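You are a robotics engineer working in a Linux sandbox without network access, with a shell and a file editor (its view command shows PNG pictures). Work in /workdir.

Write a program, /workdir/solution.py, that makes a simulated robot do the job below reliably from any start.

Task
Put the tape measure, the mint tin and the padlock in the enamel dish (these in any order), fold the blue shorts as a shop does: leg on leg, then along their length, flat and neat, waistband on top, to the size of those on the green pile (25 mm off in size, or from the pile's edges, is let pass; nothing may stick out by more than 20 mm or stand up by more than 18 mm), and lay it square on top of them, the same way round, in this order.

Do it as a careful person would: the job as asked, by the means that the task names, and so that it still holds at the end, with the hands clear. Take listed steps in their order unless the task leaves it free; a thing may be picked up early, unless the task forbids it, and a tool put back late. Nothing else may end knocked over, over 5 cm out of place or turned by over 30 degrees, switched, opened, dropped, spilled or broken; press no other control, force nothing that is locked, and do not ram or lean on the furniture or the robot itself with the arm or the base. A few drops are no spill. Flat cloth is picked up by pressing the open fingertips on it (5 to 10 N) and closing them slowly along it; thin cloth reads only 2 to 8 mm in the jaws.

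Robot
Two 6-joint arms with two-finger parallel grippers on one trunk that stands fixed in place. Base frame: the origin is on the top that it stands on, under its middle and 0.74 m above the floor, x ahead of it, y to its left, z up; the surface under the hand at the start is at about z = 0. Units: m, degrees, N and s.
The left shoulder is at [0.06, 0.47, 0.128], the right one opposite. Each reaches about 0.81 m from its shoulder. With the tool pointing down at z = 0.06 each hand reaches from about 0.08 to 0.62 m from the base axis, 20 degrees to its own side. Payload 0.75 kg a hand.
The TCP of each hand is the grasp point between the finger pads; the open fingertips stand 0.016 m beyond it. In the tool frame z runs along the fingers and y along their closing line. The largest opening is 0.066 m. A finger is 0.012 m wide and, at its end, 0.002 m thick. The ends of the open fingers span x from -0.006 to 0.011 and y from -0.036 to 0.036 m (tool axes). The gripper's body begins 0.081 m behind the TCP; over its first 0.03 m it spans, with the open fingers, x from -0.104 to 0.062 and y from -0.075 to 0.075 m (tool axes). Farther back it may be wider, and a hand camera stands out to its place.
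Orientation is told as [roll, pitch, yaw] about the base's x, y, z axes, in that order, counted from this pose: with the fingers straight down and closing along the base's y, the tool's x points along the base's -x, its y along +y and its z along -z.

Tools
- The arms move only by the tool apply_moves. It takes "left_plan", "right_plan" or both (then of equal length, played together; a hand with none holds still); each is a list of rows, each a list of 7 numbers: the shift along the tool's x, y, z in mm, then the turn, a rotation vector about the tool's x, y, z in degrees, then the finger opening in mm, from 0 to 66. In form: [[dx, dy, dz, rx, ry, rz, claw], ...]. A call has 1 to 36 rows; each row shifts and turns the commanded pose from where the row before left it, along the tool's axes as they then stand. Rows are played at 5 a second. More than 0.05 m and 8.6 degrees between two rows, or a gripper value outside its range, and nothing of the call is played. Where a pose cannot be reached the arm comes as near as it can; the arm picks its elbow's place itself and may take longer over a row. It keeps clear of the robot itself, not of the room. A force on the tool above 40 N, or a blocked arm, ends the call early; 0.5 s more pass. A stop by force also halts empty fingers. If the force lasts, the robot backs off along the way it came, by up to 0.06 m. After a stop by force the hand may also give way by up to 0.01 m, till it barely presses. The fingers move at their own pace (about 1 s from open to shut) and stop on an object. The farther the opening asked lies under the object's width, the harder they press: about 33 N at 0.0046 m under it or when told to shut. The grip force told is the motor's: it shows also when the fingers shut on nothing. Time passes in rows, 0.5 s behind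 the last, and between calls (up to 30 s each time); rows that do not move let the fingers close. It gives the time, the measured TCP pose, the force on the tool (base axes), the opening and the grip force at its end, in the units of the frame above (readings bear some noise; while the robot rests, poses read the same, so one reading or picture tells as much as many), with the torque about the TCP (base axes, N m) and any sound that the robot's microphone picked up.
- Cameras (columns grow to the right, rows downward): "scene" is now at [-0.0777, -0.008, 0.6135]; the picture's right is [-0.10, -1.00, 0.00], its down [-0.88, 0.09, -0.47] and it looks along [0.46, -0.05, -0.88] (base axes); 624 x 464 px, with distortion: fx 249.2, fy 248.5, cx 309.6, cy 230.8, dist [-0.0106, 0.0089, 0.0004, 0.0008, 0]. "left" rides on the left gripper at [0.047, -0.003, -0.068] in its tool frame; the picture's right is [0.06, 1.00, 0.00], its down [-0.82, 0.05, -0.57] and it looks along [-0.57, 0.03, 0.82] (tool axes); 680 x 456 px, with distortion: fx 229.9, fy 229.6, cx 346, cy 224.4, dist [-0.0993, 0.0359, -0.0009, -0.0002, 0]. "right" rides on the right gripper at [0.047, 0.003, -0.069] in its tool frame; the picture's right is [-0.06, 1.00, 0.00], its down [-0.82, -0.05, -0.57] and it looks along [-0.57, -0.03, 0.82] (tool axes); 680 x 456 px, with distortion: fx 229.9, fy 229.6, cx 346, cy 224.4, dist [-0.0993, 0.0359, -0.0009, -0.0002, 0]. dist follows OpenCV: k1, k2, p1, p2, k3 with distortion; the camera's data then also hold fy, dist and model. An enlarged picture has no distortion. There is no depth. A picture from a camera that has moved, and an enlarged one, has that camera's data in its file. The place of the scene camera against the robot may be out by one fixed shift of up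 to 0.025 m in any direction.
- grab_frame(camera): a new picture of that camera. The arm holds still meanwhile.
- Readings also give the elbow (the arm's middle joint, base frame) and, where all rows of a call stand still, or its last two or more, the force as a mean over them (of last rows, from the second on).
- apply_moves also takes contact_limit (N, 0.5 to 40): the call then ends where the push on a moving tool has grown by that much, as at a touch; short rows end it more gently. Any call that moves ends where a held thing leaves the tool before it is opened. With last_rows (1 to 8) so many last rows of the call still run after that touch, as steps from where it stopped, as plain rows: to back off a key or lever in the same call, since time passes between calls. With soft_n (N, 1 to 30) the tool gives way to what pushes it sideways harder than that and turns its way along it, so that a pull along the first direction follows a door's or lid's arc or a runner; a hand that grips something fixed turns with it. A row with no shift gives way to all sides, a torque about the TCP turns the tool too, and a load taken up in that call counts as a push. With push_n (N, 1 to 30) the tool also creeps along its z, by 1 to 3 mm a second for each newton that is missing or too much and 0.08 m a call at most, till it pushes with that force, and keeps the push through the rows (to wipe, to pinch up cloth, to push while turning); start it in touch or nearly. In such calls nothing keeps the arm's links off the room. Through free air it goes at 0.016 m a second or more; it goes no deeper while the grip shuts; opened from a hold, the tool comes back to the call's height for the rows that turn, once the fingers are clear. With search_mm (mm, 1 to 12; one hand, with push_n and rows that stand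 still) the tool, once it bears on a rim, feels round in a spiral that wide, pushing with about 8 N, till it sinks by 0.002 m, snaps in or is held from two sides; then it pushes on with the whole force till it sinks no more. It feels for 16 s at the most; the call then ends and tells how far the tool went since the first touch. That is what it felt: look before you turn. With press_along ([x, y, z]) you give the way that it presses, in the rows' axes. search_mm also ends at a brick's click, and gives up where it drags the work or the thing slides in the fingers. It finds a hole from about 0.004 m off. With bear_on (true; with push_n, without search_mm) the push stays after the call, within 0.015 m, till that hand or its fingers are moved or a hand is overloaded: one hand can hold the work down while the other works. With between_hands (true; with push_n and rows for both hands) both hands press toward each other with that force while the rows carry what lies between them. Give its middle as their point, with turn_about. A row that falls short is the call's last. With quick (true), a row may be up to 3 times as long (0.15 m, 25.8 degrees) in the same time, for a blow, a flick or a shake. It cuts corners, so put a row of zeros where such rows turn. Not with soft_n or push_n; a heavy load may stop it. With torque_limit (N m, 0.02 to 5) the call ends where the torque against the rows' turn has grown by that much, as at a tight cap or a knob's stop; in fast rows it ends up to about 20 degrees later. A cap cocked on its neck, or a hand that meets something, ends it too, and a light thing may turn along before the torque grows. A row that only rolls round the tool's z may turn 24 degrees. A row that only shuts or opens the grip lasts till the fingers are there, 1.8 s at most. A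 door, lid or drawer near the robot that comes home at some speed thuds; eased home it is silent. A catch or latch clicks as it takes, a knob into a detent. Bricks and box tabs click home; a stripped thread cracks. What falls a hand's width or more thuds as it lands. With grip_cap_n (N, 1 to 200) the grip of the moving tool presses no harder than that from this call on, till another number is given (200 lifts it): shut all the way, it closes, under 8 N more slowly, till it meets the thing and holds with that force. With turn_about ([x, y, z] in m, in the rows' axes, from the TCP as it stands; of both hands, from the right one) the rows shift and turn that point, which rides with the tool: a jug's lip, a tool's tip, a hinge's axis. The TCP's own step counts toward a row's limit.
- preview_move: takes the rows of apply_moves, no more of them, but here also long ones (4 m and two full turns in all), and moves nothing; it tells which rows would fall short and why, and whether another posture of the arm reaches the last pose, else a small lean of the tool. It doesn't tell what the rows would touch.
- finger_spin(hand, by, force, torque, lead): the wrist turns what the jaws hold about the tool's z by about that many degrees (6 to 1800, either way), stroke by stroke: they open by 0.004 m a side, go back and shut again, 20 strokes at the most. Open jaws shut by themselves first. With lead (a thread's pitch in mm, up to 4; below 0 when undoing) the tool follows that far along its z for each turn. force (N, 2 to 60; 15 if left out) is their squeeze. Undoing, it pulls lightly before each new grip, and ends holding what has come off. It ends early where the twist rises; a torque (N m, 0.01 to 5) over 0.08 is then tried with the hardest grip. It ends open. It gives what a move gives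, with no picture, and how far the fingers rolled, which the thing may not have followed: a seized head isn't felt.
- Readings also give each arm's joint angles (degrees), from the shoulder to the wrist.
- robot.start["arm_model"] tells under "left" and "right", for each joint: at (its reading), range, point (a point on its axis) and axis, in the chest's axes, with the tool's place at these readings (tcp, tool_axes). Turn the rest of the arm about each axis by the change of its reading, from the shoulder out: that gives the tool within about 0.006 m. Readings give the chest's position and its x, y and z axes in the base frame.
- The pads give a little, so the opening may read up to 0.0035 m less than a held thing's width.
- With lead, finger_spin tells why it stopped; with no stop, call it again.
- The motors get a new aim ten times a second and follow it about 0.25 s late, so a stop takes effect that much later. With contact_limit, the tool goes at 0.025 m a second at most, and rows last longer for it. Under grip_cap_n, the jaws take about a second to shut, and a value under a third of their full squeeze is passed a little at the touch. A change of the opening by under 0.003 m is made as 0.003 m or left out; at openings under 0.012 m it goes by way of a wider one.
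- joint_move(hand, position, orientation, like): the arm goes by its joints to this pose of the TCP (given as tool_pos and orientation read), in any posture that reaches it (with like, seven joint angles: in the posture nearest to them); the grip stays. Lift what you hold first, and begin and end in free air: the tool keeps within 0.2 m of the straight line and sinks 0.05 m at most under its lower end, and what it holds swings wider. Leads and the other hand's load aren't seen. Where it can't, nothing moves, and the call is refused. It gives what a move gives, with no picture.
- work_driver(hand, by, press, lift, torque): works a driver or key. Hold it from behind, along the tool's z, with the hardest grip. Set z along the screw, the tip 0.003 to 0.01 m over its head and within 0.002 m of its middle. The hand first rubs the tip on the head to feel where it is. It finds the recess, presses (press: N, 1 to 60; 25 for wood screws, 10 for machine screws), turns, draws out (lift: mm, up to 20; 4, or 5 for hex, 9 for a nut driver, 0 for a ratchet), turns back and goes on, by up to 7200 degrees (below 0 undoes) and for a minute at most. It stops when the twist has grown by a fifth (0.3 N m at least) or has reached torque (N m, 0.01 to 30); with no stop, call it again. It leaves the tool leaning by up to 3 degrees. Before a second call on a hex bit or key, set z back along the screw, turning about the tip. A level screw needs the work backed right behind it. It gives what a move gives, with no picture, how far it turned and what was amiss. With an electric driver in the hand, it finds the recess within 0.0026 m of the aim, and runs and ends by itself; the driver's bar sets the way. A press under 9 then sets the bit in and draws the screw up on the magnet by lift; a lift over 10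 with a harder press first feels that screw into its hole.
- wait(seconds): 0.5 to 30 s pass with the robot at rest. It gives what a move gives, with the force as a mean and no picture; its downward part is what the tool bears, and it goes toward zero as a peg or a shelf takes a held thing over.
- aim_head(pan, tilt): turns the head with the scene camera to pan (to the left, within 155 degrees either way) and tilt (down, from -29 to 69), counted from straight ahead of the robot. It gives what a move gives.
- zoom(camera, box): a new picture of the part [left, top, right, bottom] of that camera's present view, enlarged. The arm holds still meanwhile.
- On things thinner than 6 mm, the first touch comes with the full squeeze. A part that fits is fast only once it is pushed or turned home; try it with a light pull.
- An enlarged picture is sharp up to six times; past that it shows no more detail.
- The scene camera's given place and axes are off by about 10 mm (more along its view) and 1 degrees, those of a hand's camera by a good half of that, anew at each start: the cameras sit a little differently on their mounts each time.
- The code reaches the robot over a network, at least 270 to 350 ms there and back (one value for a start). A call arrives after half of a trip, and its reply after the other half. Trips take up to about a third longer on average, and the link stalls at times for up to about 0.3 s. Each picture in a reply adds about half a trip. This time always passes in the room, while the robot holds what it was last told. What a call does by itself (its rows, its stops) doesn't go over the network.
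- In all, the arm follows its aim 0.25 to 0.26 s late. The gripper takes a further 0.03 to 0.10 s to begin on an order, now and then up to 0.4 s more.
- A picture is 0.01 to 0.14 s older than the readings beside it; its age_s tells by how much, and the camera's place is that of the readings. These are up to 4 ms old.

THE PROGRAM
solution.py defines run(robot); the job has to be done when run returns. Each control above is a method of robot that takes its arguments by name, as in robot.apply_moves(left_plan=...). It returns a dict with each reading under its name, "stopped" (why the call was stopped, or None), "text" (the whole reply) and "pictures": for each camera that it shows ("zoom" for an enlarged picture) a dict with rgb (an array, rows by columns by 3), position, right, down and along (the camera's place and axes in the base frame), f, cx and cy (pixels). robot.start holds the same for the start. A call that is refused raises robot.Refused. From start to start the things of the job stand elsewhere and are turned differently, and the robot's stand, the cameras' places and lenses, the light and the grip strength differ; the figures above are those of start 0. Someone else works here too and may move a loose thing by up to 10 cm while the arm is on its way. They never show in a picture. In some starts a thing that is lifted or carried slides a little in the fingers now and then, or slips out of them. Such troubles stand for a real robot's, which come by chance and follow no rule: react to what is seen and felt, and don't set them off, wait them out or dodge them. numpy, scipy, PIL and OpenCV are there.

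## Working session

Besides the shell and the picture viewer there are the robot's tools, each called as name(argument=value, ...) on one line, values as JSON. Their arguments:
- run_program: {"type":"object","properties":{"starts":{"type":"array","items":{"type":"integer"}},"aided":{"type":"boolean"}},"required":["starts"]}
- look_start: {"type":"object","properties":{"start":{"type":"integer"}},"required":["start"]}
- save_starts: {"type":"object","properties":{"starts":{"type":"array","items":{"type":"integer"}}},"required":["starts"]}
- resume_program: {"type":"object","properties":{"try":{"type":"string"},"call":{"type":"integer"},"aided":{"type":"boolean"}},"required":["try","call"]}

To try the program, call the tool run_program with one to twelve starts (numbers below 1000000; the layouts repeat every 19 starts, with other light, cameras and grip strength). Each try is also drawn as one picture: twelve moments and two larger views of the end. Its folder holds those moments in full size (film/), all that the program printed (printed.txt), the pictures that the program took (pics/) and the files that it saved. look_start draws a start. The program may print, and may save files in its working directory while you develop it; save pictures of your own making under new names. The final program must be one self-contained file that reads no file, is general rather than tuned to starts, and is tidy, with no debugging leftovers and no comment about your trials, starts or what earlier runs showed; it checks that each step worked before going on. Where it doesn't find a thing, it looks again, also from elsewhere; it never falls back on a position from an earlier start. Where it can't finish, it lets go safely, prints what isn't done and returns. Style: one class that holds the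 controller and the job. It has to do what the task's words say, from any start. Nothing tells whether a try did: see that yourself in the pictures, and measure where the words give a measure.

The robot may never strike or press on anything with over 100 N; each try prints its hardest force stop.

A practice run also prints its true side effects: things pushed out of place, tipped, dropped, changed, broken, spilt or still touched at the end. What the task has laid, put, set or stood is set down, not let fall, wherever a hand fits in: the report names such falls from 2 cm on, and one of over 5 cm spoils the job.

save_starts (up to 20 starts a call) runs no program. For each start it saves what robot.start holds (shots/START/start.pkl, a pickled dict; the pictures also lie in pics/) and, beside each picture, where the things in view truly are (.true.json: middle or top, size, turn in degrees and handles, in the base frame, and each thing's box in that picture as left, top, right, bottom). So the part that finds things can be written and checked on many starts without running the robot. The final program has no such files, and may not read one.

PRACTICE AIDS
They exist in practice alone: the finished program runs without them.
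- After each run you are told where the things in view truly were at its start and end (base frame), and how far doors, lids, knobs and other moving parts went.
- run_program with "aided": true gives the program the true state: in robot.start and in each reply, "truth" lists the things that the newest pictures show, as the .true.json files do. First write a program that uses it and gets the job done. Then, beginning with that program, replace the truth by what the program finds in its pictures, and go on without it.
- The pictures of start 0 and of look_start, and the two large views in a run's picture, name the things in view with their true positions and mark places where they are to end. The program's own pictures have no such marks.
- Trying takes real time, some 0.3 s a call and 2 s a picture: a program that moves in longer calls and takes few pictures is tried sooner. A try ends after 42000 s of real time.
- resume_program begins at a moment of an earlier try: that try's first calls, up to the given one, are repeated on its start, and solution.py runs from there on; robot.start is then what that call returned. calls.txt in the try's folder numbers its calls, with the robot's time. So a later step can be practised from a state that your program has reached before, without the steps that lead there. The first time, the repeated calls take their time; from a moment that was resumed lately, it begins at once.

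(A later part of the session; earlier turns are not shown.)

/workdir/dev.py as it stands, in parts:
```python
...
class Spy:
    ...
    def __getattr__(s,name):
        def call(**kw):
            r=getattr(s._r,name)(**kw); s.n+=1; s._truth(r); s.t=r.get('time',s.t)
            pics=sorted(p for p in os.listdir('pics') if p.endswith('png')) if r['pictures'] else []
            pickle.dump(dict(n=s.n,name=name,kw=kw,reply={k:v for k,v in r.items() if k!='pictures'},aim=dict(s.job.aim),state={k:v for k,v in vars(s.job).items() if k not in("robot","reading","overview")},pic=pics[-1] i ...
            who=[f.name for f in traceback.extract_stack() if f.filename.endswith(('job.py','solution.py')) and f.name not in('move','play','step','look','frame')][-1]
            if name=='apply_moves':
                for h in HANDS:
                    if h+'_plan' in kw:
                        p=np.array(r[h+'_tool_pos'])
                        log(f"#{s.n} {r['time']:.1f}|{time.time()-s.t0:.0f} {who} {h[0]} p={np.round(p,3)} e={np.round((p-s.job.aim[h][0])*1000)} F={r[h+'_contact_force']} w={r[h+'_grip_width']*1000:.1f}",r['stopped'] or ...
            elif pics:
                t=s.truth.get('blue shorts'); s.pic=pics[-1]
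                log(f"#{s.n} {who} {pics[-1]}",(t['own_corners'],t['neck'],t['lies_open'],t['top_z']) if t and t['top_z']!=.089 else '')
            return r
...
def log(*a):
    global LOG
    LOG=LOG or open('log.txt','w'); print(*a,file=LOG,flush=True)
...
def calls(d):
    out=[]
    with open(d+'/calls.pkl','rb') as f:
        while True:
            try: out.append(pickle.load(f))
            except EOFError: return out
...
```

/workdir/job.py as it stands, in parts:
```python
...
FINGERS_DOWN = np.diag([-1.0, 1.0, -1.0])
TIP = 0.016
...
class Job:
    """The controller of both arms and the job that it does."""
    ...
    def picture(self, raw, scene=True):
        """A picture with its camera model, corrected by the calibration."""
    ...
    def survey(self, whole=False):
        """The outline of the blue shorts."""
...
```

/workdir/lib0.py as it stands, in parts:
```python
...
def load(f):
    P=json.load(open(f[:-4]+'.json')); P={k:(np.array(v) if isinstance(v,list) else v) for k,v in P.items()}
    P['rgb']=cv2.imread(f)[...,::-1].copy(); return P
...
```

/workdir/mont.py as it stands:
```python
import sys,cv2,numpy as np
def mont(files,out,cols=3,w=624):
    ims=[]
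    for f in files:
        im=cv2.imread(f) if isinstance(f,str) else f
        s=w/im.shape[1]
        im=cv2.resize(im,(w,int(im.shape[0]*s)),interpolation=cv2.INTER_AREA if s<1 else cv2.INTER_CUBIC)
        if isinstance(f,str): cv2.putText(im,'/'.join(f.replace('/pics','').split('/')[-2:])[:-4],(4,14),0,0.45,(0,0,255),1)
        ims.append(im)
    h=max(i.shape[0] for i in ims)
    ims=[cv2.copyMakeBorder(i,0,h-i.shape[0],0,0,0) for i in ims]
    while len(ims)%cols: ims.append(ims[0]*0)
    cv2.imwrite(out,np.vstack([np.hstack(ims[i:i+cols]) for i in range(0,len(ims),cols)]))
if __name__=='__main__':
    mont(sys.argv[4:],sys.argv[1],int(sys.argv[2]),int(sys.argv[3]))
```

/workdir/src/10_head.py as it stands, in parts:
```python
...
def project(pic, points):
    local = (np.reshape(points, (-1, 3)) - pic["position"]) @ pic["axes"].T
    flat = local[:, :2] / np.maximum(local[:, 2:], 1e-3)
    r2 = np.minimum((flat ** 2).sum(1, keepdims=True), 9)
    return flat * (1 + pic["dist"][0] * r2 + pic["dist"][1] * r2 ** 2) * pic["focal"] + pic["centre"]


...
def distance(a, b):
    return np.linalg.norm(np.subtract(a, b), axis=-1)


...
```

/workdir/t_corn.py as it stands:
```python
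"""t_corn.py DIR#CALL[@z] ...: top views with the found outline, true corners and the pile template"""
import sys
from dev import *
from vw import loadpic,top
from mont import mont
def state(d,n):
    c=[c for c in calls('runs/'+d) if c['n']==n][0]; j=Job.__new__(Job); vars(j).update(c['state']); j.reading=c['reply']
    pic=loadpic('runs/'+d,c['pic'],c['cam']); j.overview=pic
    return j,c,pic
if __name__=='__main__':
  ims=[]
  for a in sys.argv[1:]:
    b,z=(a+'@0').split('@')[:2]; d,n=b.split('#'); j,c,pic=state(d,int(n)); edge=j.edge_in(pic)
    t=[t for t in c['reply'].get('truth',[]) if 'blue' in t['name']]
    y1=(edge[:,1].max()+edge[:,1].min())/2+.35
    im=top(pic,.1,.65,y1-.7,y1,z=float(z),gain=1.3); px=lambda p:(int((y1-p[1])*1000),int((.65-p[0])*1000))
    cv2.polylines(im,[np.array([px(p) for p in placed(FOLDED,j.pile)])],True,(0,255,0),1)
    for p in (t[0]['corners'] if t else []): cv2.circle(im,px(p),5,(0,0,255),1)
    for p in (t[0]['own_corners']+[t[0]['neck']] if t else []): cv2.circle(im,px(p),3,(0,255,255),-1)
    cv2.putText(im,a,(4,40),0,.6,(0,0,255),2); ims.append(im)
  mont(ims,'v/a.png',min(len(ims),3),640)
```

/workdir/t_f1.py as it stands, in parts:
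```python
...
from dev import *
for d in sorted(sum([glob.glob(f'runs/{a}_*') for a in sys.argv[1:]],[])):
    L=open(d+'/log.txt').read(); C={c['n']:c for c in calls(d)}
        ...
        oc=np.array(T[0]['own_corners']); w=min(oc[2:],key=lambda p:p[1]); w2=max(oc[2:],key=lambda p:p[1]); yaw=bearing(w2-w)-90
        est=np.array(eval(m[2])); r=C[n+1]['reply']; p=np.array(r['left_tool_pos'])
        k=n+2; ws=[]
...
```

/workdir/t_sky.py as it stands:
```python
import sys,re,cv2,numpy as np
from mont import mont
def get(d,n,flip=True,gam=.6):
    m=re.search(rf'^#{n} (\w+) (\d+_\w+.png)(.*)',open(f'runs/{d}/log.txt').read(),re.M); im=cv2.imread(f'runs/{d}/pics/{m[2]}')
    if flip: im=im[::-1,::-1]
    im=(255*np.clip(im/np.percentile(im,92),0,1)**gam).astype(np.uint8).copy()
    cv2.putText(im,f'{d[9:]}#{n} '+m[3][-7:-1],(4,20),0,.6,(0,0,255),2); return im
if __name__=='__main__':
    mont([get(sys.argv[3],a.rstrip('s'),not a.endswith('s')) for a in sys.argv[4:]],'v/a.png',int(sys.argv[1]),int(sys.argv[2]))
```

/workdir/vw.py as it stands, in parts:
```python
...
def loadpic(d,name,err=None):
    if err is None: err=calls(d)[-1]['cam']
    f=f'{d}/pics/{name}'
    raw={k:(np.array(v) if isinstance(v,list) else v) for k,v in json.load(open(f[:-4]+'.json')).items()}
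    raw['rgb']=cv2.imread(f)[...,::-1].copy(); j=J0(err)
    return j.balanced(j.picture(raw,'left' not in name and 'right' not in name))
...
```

```bash
cd /workdir && export OMP_NUM_THREADS=1 && cat > t_wc.py <<'E'
import sys,re,cv2
from dev import *
from mont import mont
from vw import loadpic
ims=[]
for a in sys.argv[1:]:
    r,s,n=a.split('#'); n=int(n); d=f'runs/{r}_start{s}'; C={c['n']:c for c in calls(d)}; c=C[n]
    import json
    raw=json.load(open(f"{d}/pics/{c['pic'][:-4]}.json")); raw=raw.get('camera',raw) if isinstance(raw.get('camera'),dict) else raw
    for k in('position','right','down','along'): raw[k]=np.array(raw[k])
    j=Job.__new__(Job); j.camera_error=c['cam']; pic=j.picture(raw); im=cv2.imread(f"{d}/pics/{c['pic']}")
    im=(255*np.clip(im/np.percentile(im,92),0,1)**.7).astype(np.uint8)
    T=[t for t in c['reply']['truth'] if 'blue' in t['name']][0]; w=min(np.array(T['own_corners'])[2:],key=lambda p:p[1])
    q=project(pic,w)[0]; K=4; h=60; im=cv2.warpAffine(im,np.array([[K,0,K*(h-q[0])+60],[0,K,K*(h-q[1])+40]]),(2*h*K,2*h*K-80),flags=cv2.INTER_CUBIC)
    f=lambda p:tuple(int(v) for v in (project(pic,p)[0]-q+h)*K+(60,40))
    cv2.circle(im,f(w),4,(0,0,255),-1); p=np.array(C[n+1]['reply']['left_tool_pos'])
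    for y in(-.018,.018): cv2.line(im,f((p[0]-.006,p[1]+y,0)),f((p[0]+.006,p[1]+y,0)),(0,255,255),2)
    cv2.putText(im,a,(4,20),0,.7,(0,0,255),2); ims.append(im)
mont(ims,'v/a.png',4,400)
E
python3 t_wc.py 039#158#223 039#167#145 039#166#150 039#165#144 036#151#126 039#152#160 039#157#122 039#168#144
```

```text
(no output)
```

View /workdir/v/a.png

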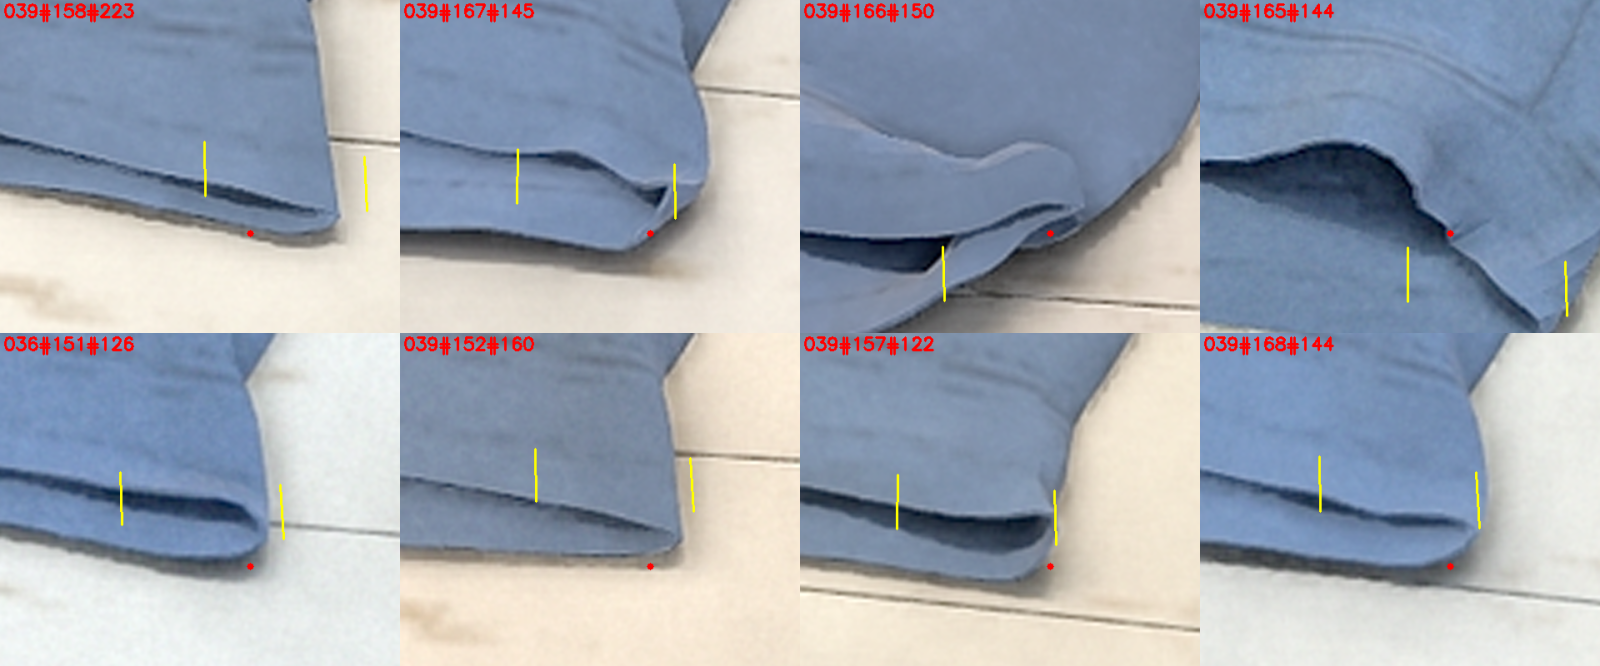

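```bash
cd /workdir && export OMP_NUM_THREADS=1 && ls runs/039_start166/film; grep -E "^#(14[0-9]|15[5-9]|16[0-3]) " runs/039_start166/calls.txt | cut -c1-160 | head -5; tail -32 runs/039_start166/calls.txt | cut -c1-110 | head -14; grep -E "^#(149|155|161|162|163) " runs/039_start166/log.txt | cut -c1-200; python3 - <<'E'
from dev import *
C={c['n']:c for c in calls('runs/039_start166')}
print(C[150]['state']['far_edge'])
for n in(157,158,159): 
    c=C[n]; print(n,c['name'],c['aim']['right'][0],len(c['kw'].get('right_plan',[])),c['reply']['time'],c['reply']['text'][:100])
E
ls runs/039_start166/pics | grep png | tail -14
```

```text
00_0s.png
01_22s.png
02_42s.png
03_70s.png
04_91s.png
05_115s.png
06_142s.png
07_166s.png
08_203s.png
09_238s.png
10_297s.png
11_332s.png
152 272.3 s apply_moves
153 275.2 s apply_moves
154 277.0 s apply_moves
155 282.0 s apply_moves
156 283.6 s apply_moves
157 287.6 s joint_move
158 295.7 s apply_moves
159 297.0 s apply_moves
160 298.8 s apply_moves
161 301.6 s joint_move
162 301.9 s zoom
163 302.5 s grab_frame
164 303.7 s apply_moves
165 304.8 s joint_move
#149 survey 178_zoom.png ([[0.532, -0.224, 0.002], [0.544, 0.356, 0.013], [0.108, 0.244, 0.006], [0.101, -0.091, 0.022]], [0.069, 0.092, 0.002], 0.94, 0.027)
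#155 282.0|1709 carry l p=[ 0.151 -0.224  0.116] e=[-3.  4. -7.] F=[-1.6, 8.6, -2.3] w=0.0 
#155 282.0|1709 carry r p=[ 0.538 -0.384  0.287] e=[ 0.  1. -6.] F=[-6.6, -0.4, -4.6] w=2.0 
#162 find_pile 193_zoom.png ([[0.839, -0.033, -0.735], [0.614, -0.104, -0.738], [0.512, -0.098, -0.717], [0.616, -0.21, -0.717]], [0.56, -0.104, -0.695], 0.33, -0.648)
#163 survey 194_scene.png ([[0.839, -0.033, -0.735], [0.614, -0.104, -0.738], [0.512, -0.098, -0.717], [0.616, -0.21, -0.717]], [0.56, -0.104, -0.695], 0.33, -0.648)
0.6040000000000001
157 joint_move [ 0.5372 -0.3844  0.2936] 0 287.6 time: 287.6
left_tool_pos: [0.2224, 0.6602, 0.2362]
left_orientation: [-0.9, 0.2, -29.8]
left_contac
158 apply_moves [ 0.2422 -0.0425  0.1089] 36 295.7 time: 295.7
left_tool_pos: [0.2213, 0.6596, 0.2353]
left_orientation: [-1.1, 0.3, -29.8]
left_contac
159 apply_moves [ 0.19  -0.05   0.056] 2 297.0 time: 297.0
left_tool_pos: [0.2212, 0.6595, 0.2353]
left_orientation: [-1.1, 0.3, -29.8]
left_contac
155_zoom.png
156_zoom.png
157_zoom.png
158_zoom.png
164_scene.png
176_zoom.png
177_scene.png
178_zoom.png
179_zoom.png
193_zoom.png
194_scene.png
198_scene.png
205_zoom.png
212_zoom.png
```

View /workdir/runs/039_start166/film.png

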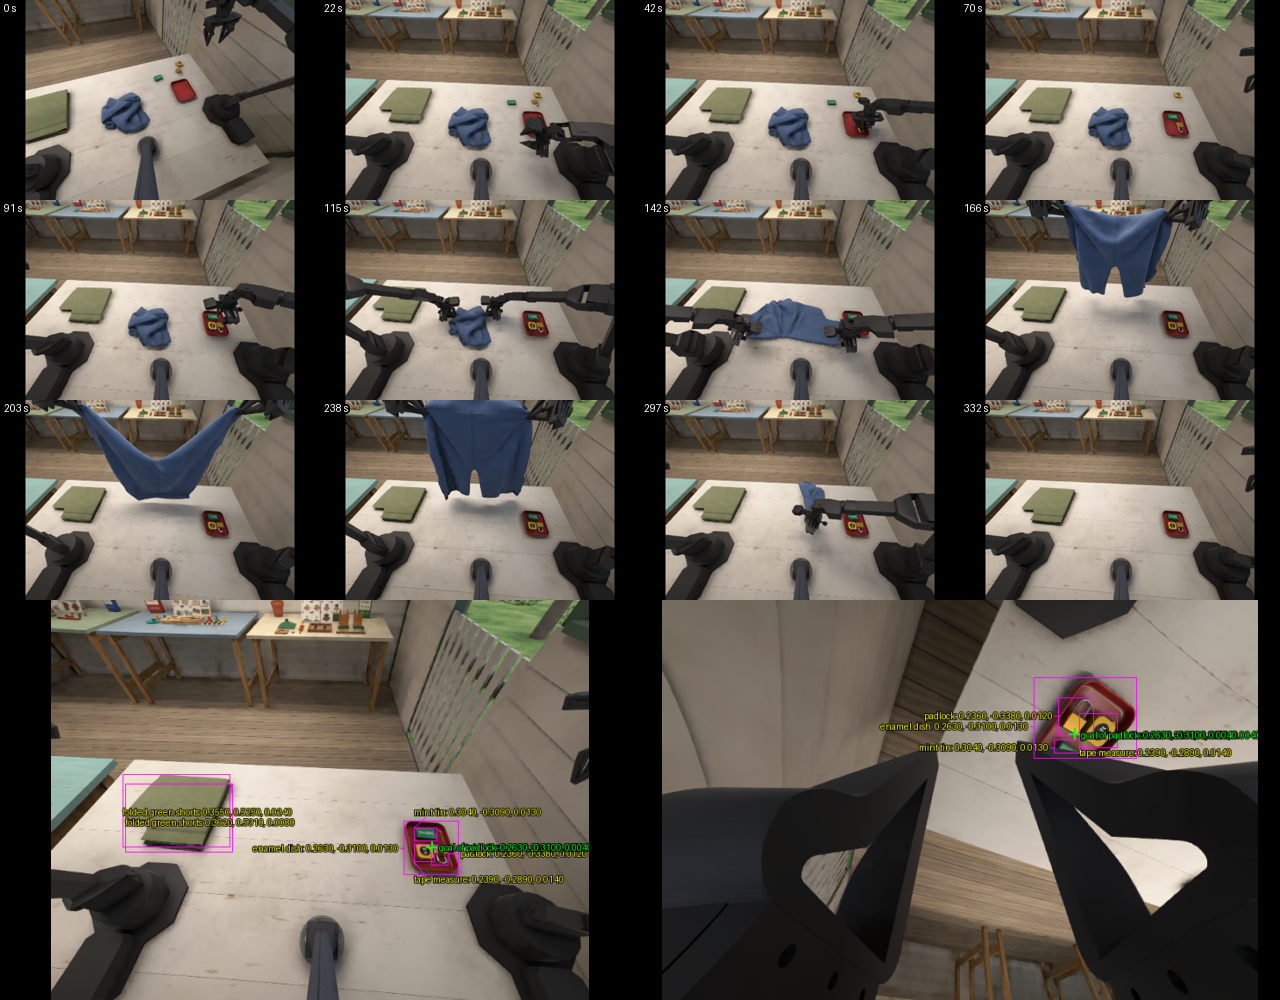

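```bash
cd /workdir && export OMP_NUM_THREADS=1 && cat t_round.py | head -30; grep -E " hang " runs/039_start170/log.txt | cut -d' ' -f1-3 | grep png | tr '\n' ' '
```

```text
"""t_round.py RUN COLS START[:first[:last]]..: spreading rounds; red=W, yellow=H, green=grips"""
import sys,re
from t_corn import *
ims=[]; cols=int(sys.argv[2])
for a in sys.argv[3:]:
    s,f,l=(a.split(':')+['',''])[:3]; d=f'{sys.argv[1]}_start{s}'; L=open(f'runs/{d}/log.txt').read().split('\n'); C={c['n']:c for c in calls('runs/'+d)}
    idx=[i for i,x in enumerate(L) if x.startswith('  area')]+[len(L)]
    for i,k in list(zip(idx,idx[1:]))[int(f or 1):int(l or 99)]:
        n=int(L[i-1].split()[0][1:]); c=C[n]; pic=loadpic('runs/'+d,c['pic'],c['cam']); im=top(pic,.05,.65,-.33,.42,z=.005,gain=1.4); px=lambda p:(int((.42-p[1])*1000),int((.65-p[0])*1000))
        t=[t for t in c['reply']['truth'] if 'blue' in t['name']][0]
        for q,p in enumerate(t['own_corners']): cv2.circle(im,px(p),9,(0,255,255) if q<2 else (0,0,255),-1)
        for x in L[i:k]:
            m=re.match(r'#(\d+) \S+ pinch (\w) .*w=([\d.]+)',x)
            if m and float(m[3])<25:
                h={'l':'left','r':'right'}[m[2]]; p,R=C[int(m[1])]['aim'][h]; cv2.circle(im,px(p+TIP*R[:,2]),13,(0,255,0) if float(m[3])>.3 else (255,0,255),3)
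        txt=' '.join(x.split(None,1)[1] for x in L[i:k] if x.startswith(('  span','  hold')))
        cv2.putText(im,f'{s}#{n} '+txt.replace('drop ','').replace('0.','.'),(4,36),0,1.3,(0,0,255),3); ims.append(im)
mont(ims,'v/a.png',cols,1980//cols)
#92 hang 112_scene.png #107 hang 129_scene.png #121 hang 146_scene.png #136 hang 163_scene.png #152 hang 181_scene.png #168 hang 198_scene.png #199 hang 230_scene.png #215 hang 246_scene.png 
```

```bash
cd /workdir && export OMP_NUM_THREADS=1 && python3 t_round.py 039 5 170 165:5
```

```text
(no output)
```

View /workdir/v/a.png

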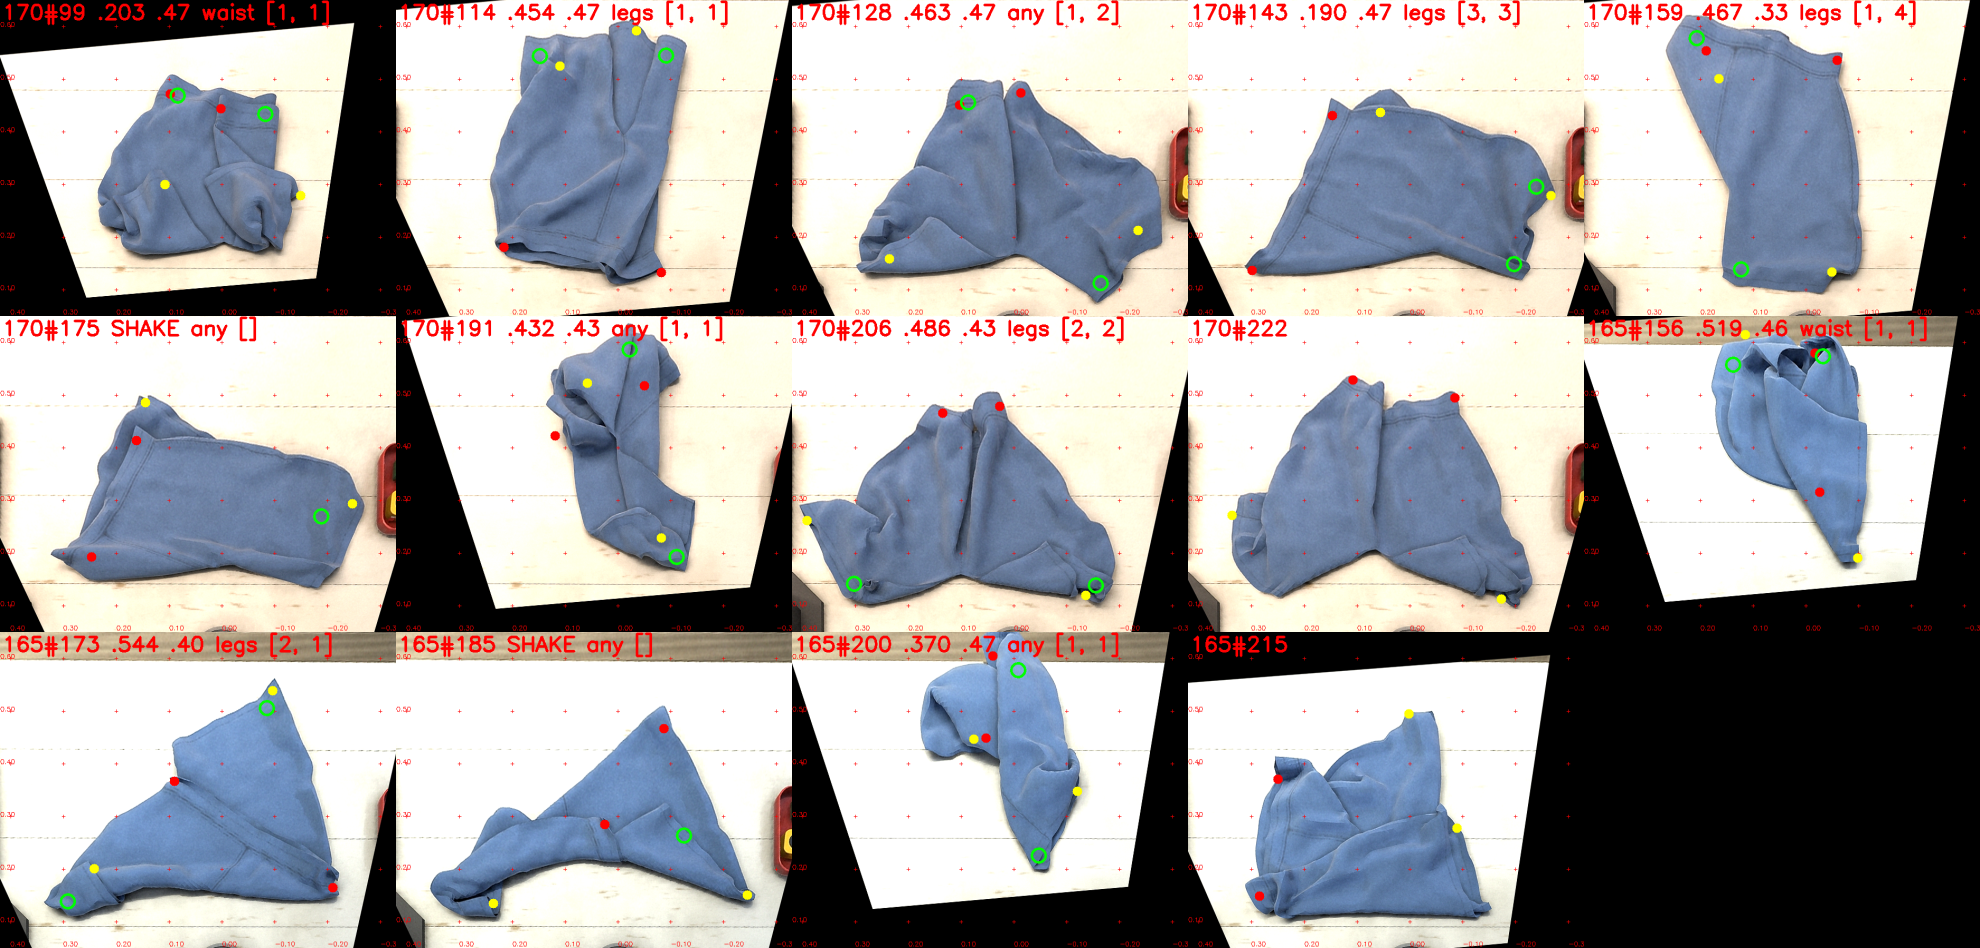

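```bash
cd /workdir && export OMP_NUM_THREADS=1 && cat t_pk.py; python3 t_pk.py 039 fsp 155 159 168 163
```

```text
"""t_pk.py RUN MODE starts..: last flat / strip / packet, rectified"""
import re
from t_corn import *
ims=[]
for s in sys.argv[3:]:
    d=f'{sys.argv[1]}_start{s}'; L=open(f'runs/{d}/log.txt').read(); C={c['n']:c for c in calls('runs/'+d)}
    k=[m for m in re.finditer(r'#(\d+) overhang.*\n== overhang free',L)][-1]; n=int(k[1])
    ns=int(re.findall(r'#(\d+) survey.*\n  area.*\n== strip',L[:k.start()])[-1]); nf=int(re.findall(r'#(\d+) survey.*\n  area 0.9',L[:k.start()])[-1])
    for mode in sys.argv[2]:
        m={'f':nf,'s':ns,'p':n}[mode]; j,c,pic=state(d,m); t=[t for t in c['reply']['truth'] if 'blue' in t['name']][0]
        x0,x1,y0,y1,z={'f':(.06,.64,-.28,.42,.005),'s':(.08,.66,-.22,.2,.008),'p':(.13,.55,.11,.55,.05)}[mode]; res=(x1-x0)/440
        im=top(pic,x0,x1,y0,y1,res=res,z=z,gain=1.4,grid=0)[:440]; px=lambda p:(int((y1-p[1])/res),int((x1-p[0])/res))
        if mode=='p': cv2.polylines(im,[np.array([px(p) for p in placed(FOLDED,j.pile)])],True,(0,255,0),1)
        for q,p in enumerate(t['own_corners']): cv2.circle(im,px(p),3,(0,255,255) if q%2==0 else (0,0,255),-1)
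        cv2.putText(im,f"{s} {t['top_z']}",(4,20),0,.6,(0,0,255),2); ims.append(im)
rows=[];row=[]
for im in ims:
    if sum(i.shape[1] for i in row)+im.shape[1]>1990: rows.append(row); row=[]
    row.append(im)
rows.append(row); cv2.imwrite('v/a.png',np.vstack([cv2.copyMakeBorder(np.hstack(r),0,0,0,1990-sum(i.shape[1] for i in r),0) for r in rows]))
```

View /workdir/v/a.png

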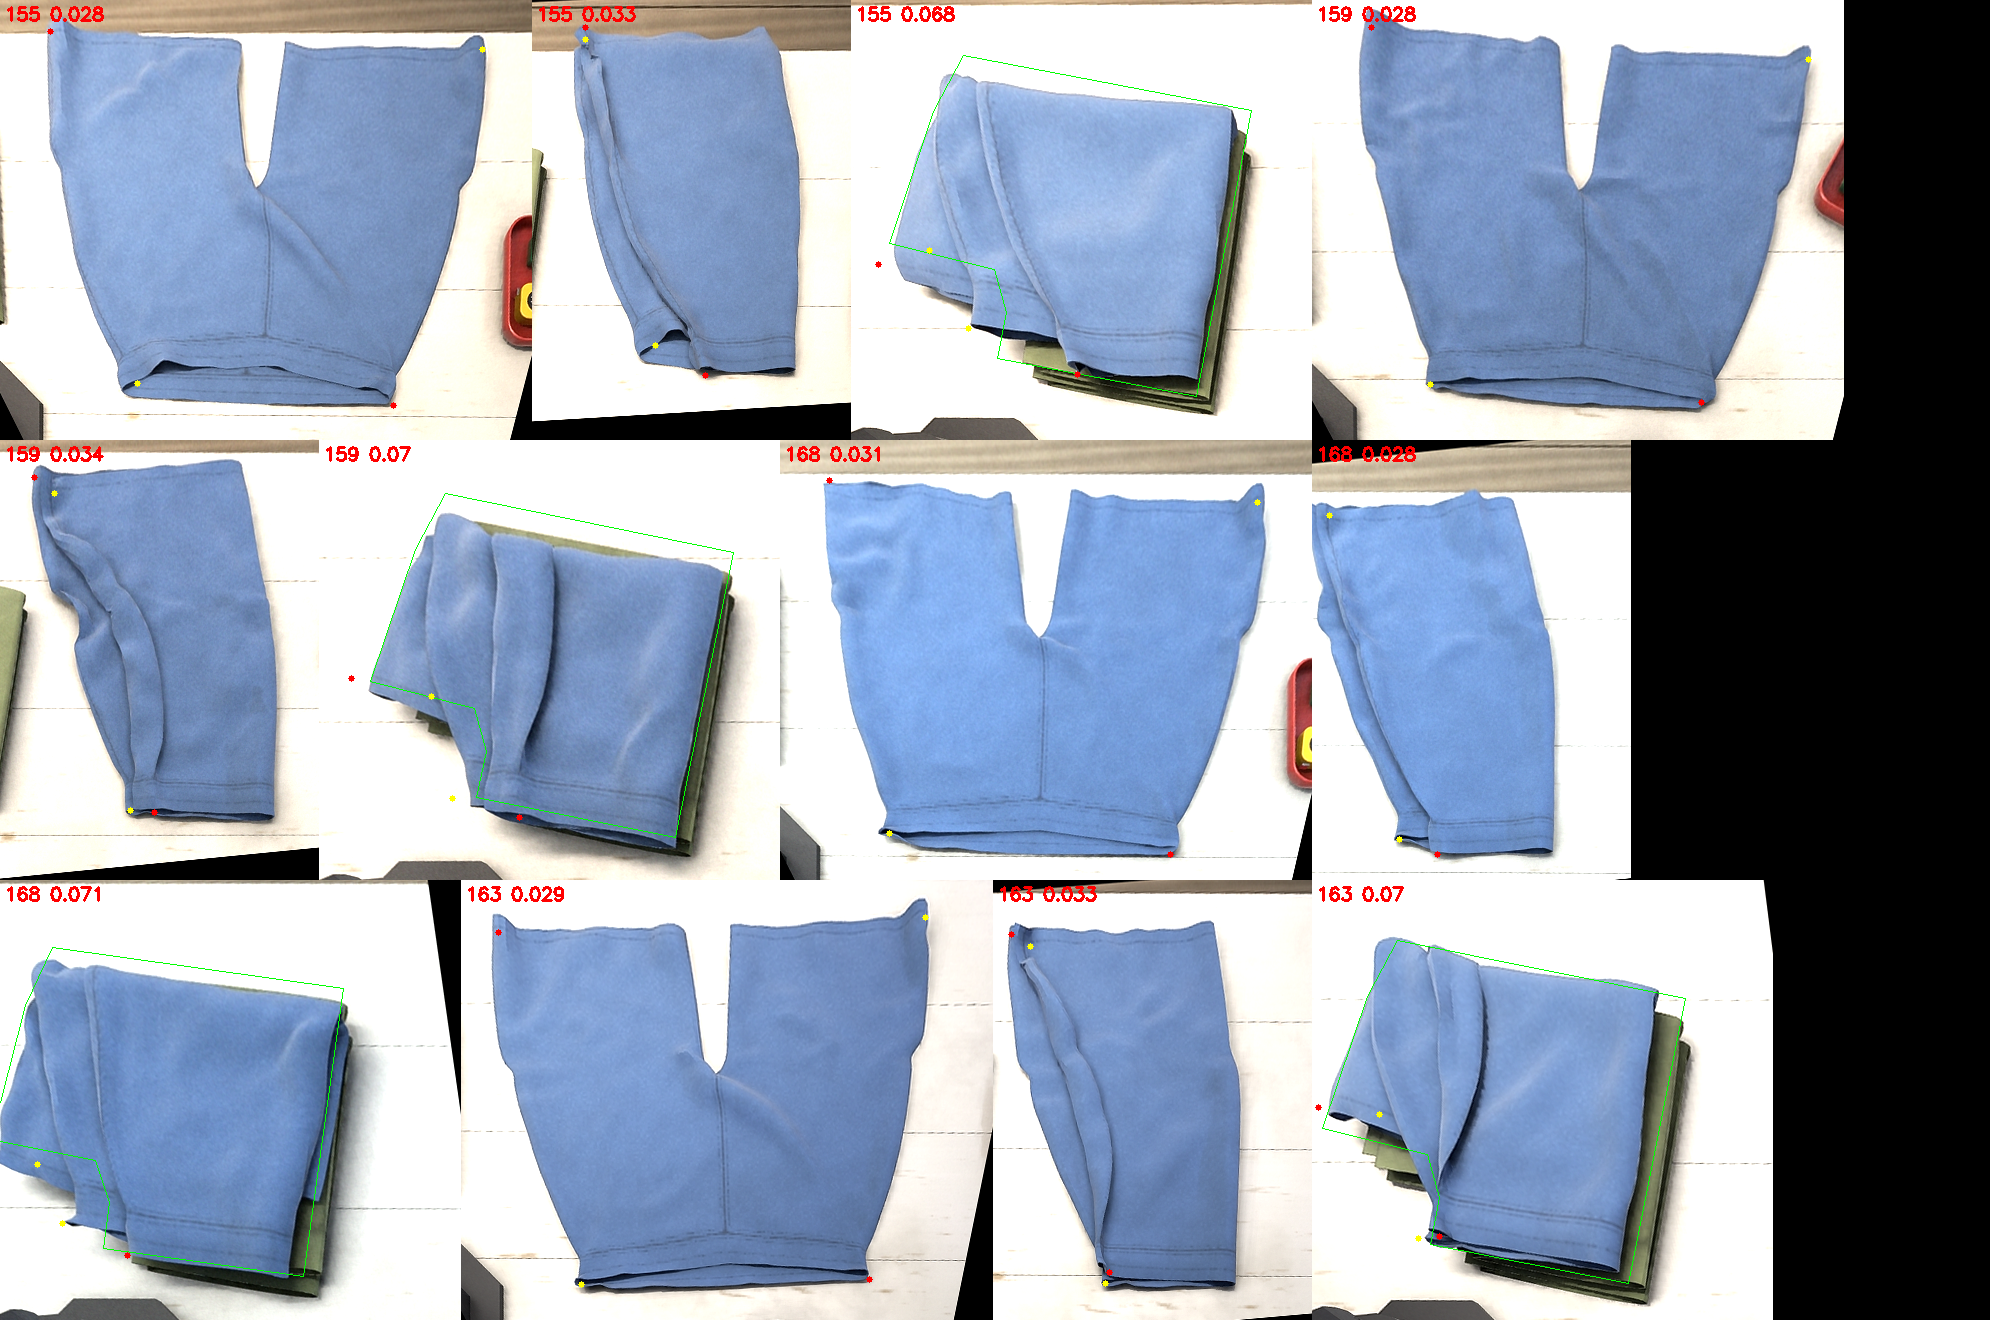

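```bash
cd /workdir && export OMP_NUM_THREADS=1 && cat > t_f2.py <<'E'
import sys,glob,re
from dev import *
for d in sorted(sum([glob.glob(f'runs/{a}_*') for a in sys.argv[1:]],[])):
    L=open(d+'/log.txt').read(); C={c['n']:c for c in calls(d)}
    for m in re.finditer(r"#(\d+) survey.*\n  > seam_ends \[\] \{'left': array\(\[(.*?)\]\), 'right': array\(\[(.*?)\]\)\}\n(?:.*\n)*?== before smoothing\n.*\n#(\d+) survey(?:.*\n)*?#(\d+) survey.*zoom",L):
        def oc(n):
            return np.array([t for t in C[n]['reply']['truth'] if 'blue' in t['name']][0]['own_corners'])
        n,k,e=int(m[1]),int(m[4]),int(m[5]); a=oc(n); up=2+np.argmax(a[2:,2]); lo=5-up; hu=np.argmax(a[:2,2]); g=np.array(eval(m[2])); gr=np.array(eval(m[3]))
        f=lambda p:str((1000*np.array(p)).round().astype(int).tolist()).replace(' ','')
        def tip(n,h):
            r=C[n]['reply']; R=Rot.from_euler('xyz',r[h+'_orientation'],degrees=True).as_matrix()@FINGERS_DOWN; return np.array(r[h+'_tool_pos'])+TIP*R[:,2]
        s=[q for q in range(n,k) if C[q]['name']=='apply_moves' and C[q]['state']['claw']['left']==0][-1]
        print(d[5:8],d[14:],'W goal',f(g),'low',f(a[lo]),'held up-tip',f(a[up]-tip(n-2,'left')),'tip',f(tip(s,'left')),'| after low',f(oc(k)[lo]),'up',f(oc(k)[up]),'| dabbed',f(oc(e)[lo]),f(oc(e)[up]),'H goal',f(gr),'tip',f(tip(s,'right')),f(oc(k)[1-hu]),f(oc(k)[hu]),'span',*[round(1000*distance(tip(q,'left'),tip(q,'right'))) for q in(n-3,n-2,s)])
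E
python3 t_f2.py 039 036
```

```text
036 133 W goal [170,-6] low [162,-9,19] held up-tip [-20,-10,-3] tip [170,-14,15] | after low [160,0,12] up [150,-20,23] | dabbed [151,204,12] [138,188,26] H goal [574,105] tip [577,98,21] [595,133,14] [589,118,41] span 431 436 423
036 134 W goal [167,19] low [157,22,25] held up-tip [-12,0,13] tip [167,11,16] | after low [149,23,19] up [150,18,28] | dabbed [139,192,18] [140,195,26] H goal [562,132] tip [567,121,18] [599,149,14] [600,121,28] span 436 445 416
036 135 W goal [150,-5] low [137,-4,14] held up-tip [1,4,13] tip [148,-12,14] | after low [135,-3,14] up [142,-7,13] | dabbed [128,161,13] [135,159,13] H goal [544,144] tip [549,135,24] [568,185,4] [569,180,29] span 427 434 427
036 137 W goal [167,-14] low [157,-15,25] held up-tip [-14,1,15] tip [165,-22,17] | after low [153,-12,14] up [149,-9,24] | dabbed [140,161,13] [135,166,24] H goal [557,104] tip [558,93,14] [600,114,14] [583,106,29] span 440 447 409
036 141 W goal [165,2] low [144,-3,13] held up-tip [-18,-4,-1] tip [165,-7,16] | after low [141,4,10] up [145,2,26] | dabbed [137,205,9] [140,204,25] H goal [559,102] tip [563,90,16] [601,123,7] [605,135,17] span 430 432 409
036 142 W goal [173,2] low [163,2,13] held up-tip [-4,-2,-20] tip [173,-5,15] | after low [159,2,11] up [165,-17,25] | dabbed [146,143,11] [147,153,27] H goal [578,106] tip [581,96,17] [618,130,8] [616,114,24] span 438 443 420
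036 145 W goal [181,1] low [172,-9,10] held up-tip [-13,-4,3] tip [180,-7,15] | after low [167,-5,8] up [165,-16,13] | dabbed [167,222,7] [161,216,14] H goal [566,96] tip [567,85,12] [627,98,-12] [603,109,27] span 436 440 398
036 147 W goal [184,11] low [176,13,9] held up-tip [-3,5,-6] tip [182,3,19] | after low [172,62,6] up [175,45,16] | dabbed [208,287,6] [208,271,15] H goal [577,120] tip [581,111,21] [614,151,-11] [616,118,33] span 449 449 413
036 150 W goal [160,-23] low [155,-26,17] held up-tip [-26,5,4] tip [167,-27,15] | after low [148,-18,9] up [140,-11,15] | dabbed [149,203,8] [145,215,14] H goal [571,104] tip [566,100,15] [601,127,2] [602,120,23] span 406 407 419
039 152 W goal [173,-6] low [163,-5,12] held up-tip [-20,-3,2] tip [172,-13,17] | after low [157,-1,11] up [150,-6,27] | dabbed [154,2,11] [147,0,28] H goal [569,112] tip [574,103,20] [593,136,15] [596,114,30] span 443 446 418
039 155 W goal [178,-67] low [187,-29,6] held up-tip [-18,-24,-22] tip [179,-73,14] | after low [204,-7,5] up [174,-83,31] | dabbed [204,37,5] [165,-29,32] H goal [555,91] tip [561,82,15] [620,133,-52] [597,123,27] span 443 448 413
039 157 W goal [170,0] low [155,11,19] held up-tip [-15,0,3] tip [169,-9,16] | after low [151,15,16] up [158,3,22] | dabbed [144,19,16] [152,6,23] H goal [562,124] tip [565,115,13] [592,129,14] [614,112,12] span 435 446 414
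039 159 W goal [188,30] low [177,31,13] held up-tip [-14,-8,-17] tip [188,23,17] | after low [175,31,11] up [169,1,19] | dabbed [174,29,11] [170,0,20] H goal [587,148] tip [575,116,20] [611,153,14] [589,129,27] span 436 442 398
039 162 W goal [154,-14] low [148,-24,14] held up-tip [-6,3,5] tip [154,-21,15] | after low [148,-9,8] up [145,0,24] | dabbed [146,-5,8] [142,4,24] H goal [550,124] tip [553,117,18] [594,154,10] [595,147,25] span 431 435 422
039 163 W goal [158,-11] low [145,-15,20] held up-tip [2,-6,4] tip [158,-19,16] | after low [142,-15,18] up [157,-21,31] | dabbed [128,52,17] [143,47,31] H goal [551,109] tip [555,98,19] [590,153,14] [580,123,29] span 454 457 414
039 168 W goal [164,-51] low [164,-2,23] held up-tip [-23,-2,12] tip [164,-58,15] | after low [160,-2,21] up [139,-56,16] | dabbed [134,85,20] [113,35,16] H goal [567,95] tip [570,84,13] [604,126,10] [594,95,23] span 440 447 430
```

```bash
cd /workdir && export OMP_NUM_THREADS=1 && cat > t_up.py <<'E'
import sys,re,cv2
from t_corn import *
ims=[]
for a in sys.argv[2:]:
    r,s=a.split('#'); d=f'runs/{r}_start{s}'; L=open(d+'/log.txt').read(); C={c['n']:c for c in calls(d)}
    m=list(re.finditer(r"#(\d+) survey.*\n  > seam_ends \[\] \{'left': array\(\[(.*?)\]\), 'right': array\(\[(.*?)\]\)\}\n",L))[-1]
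    c=C[int(m[1])]; pic=loadpic(d,c['pic'],c['cam']); im=cv2.imread(f"{d}/pics/{c['pic']}"); im=(255*np.clip(im/np.percentile(im,92),0,1)**.7).astype(np.uint8)
    for g in (m[2],m[3]): cv2.circle(im,tuple(int(v) for v in project(pic,at(eval(g),.005))[0]),4,(0,255,0),-1)
    for p in [t for t in c['reply']['truth'] if 'blue' in t['name']][0]['own_corners']: cv2.circle(im,tuple(int(v) for v in project(pic,p)[0]),3,(0,0,255),-1)
    cv2.putText(im,a,(4,20),0,.7,(0,0,255),2); ims.append(im)
mont(ims,'v/a.png',int(sys.argv[1]),1980//int(sys.argv[1]))
E
python3 t_up.py 4 039#159 039#163 036#133 039#155 039#152 039#157 039#162 039#168
```

```text
(no output)
```

View /workdir/v/a.png

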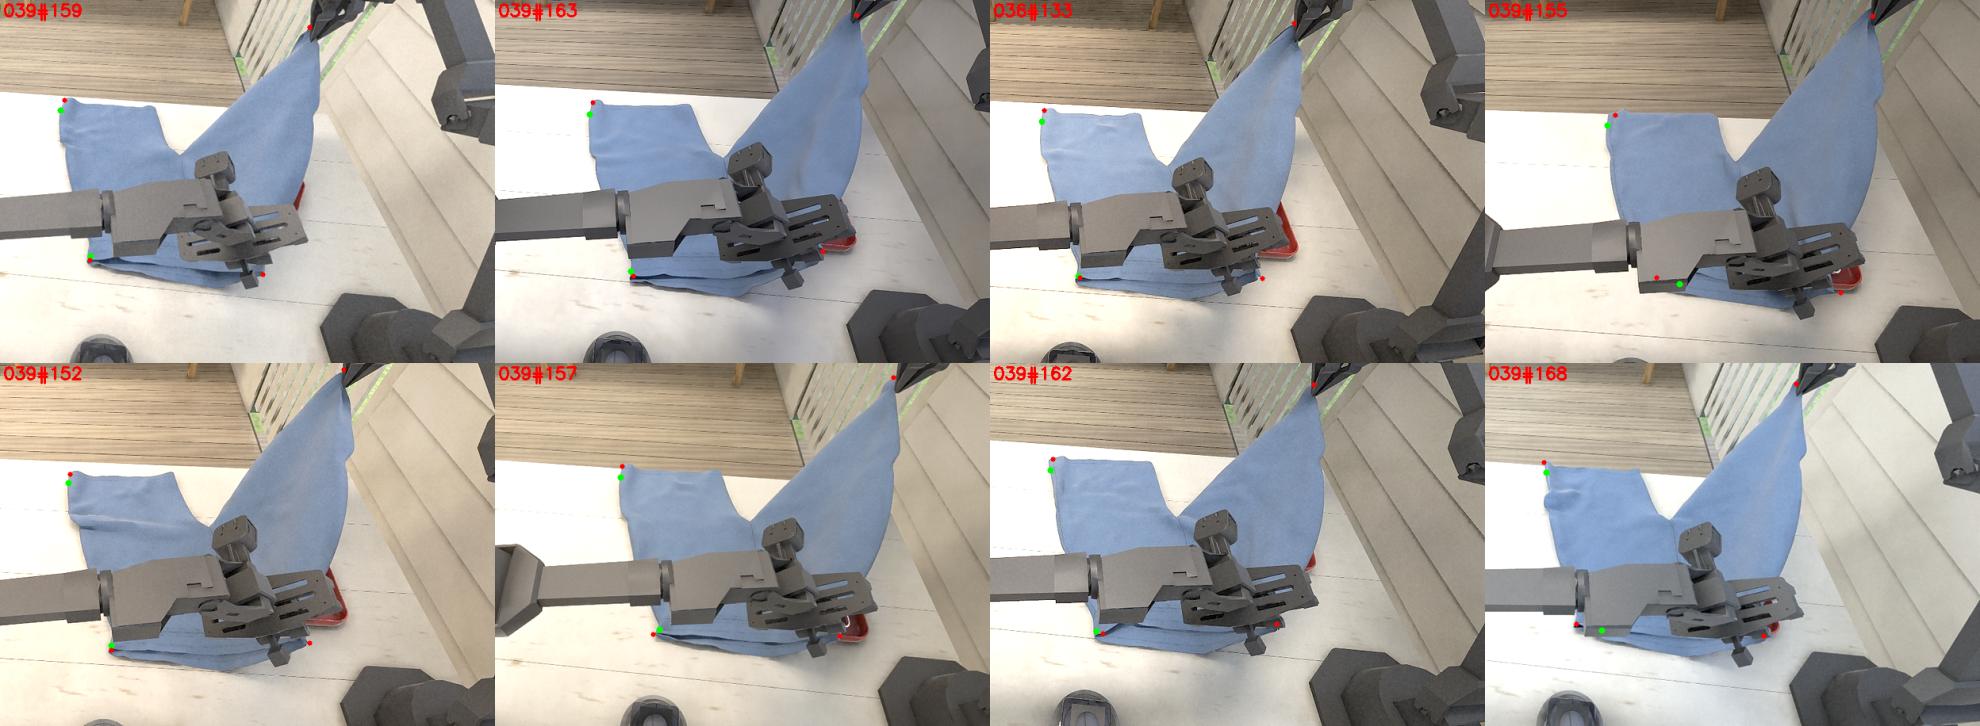

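```bash
cd /workdir && export OMP_NUM_THREADS=1 && cat > t_sk2.py <<'E'
import sys,re,glob
from t_sky import *
ims=[]
for s in sys.argv[4:]:
    d=f'{sys.argv[1]}_start{s}'; L=open(f'runs/{d}/log.txt').read(); N=re.findall(r'#(\d+) .*\n== sky',L)
    for n in N[-int(sys.argv[3]):]:
        im=get(d,n); h=im.shape[0]; t=im[:26,:240].copy(); im=im[int(.3*h):int(.9*h)].copy(); im[:26,:240]=t; ims.append(im)
mont(ims,'v/a.png',int(sys.argv[2]),1900//int(sys.argv[2]))
E
python3 t_sk2.py 039 2 2 152 157 162 168
```

```text
(no output)
```

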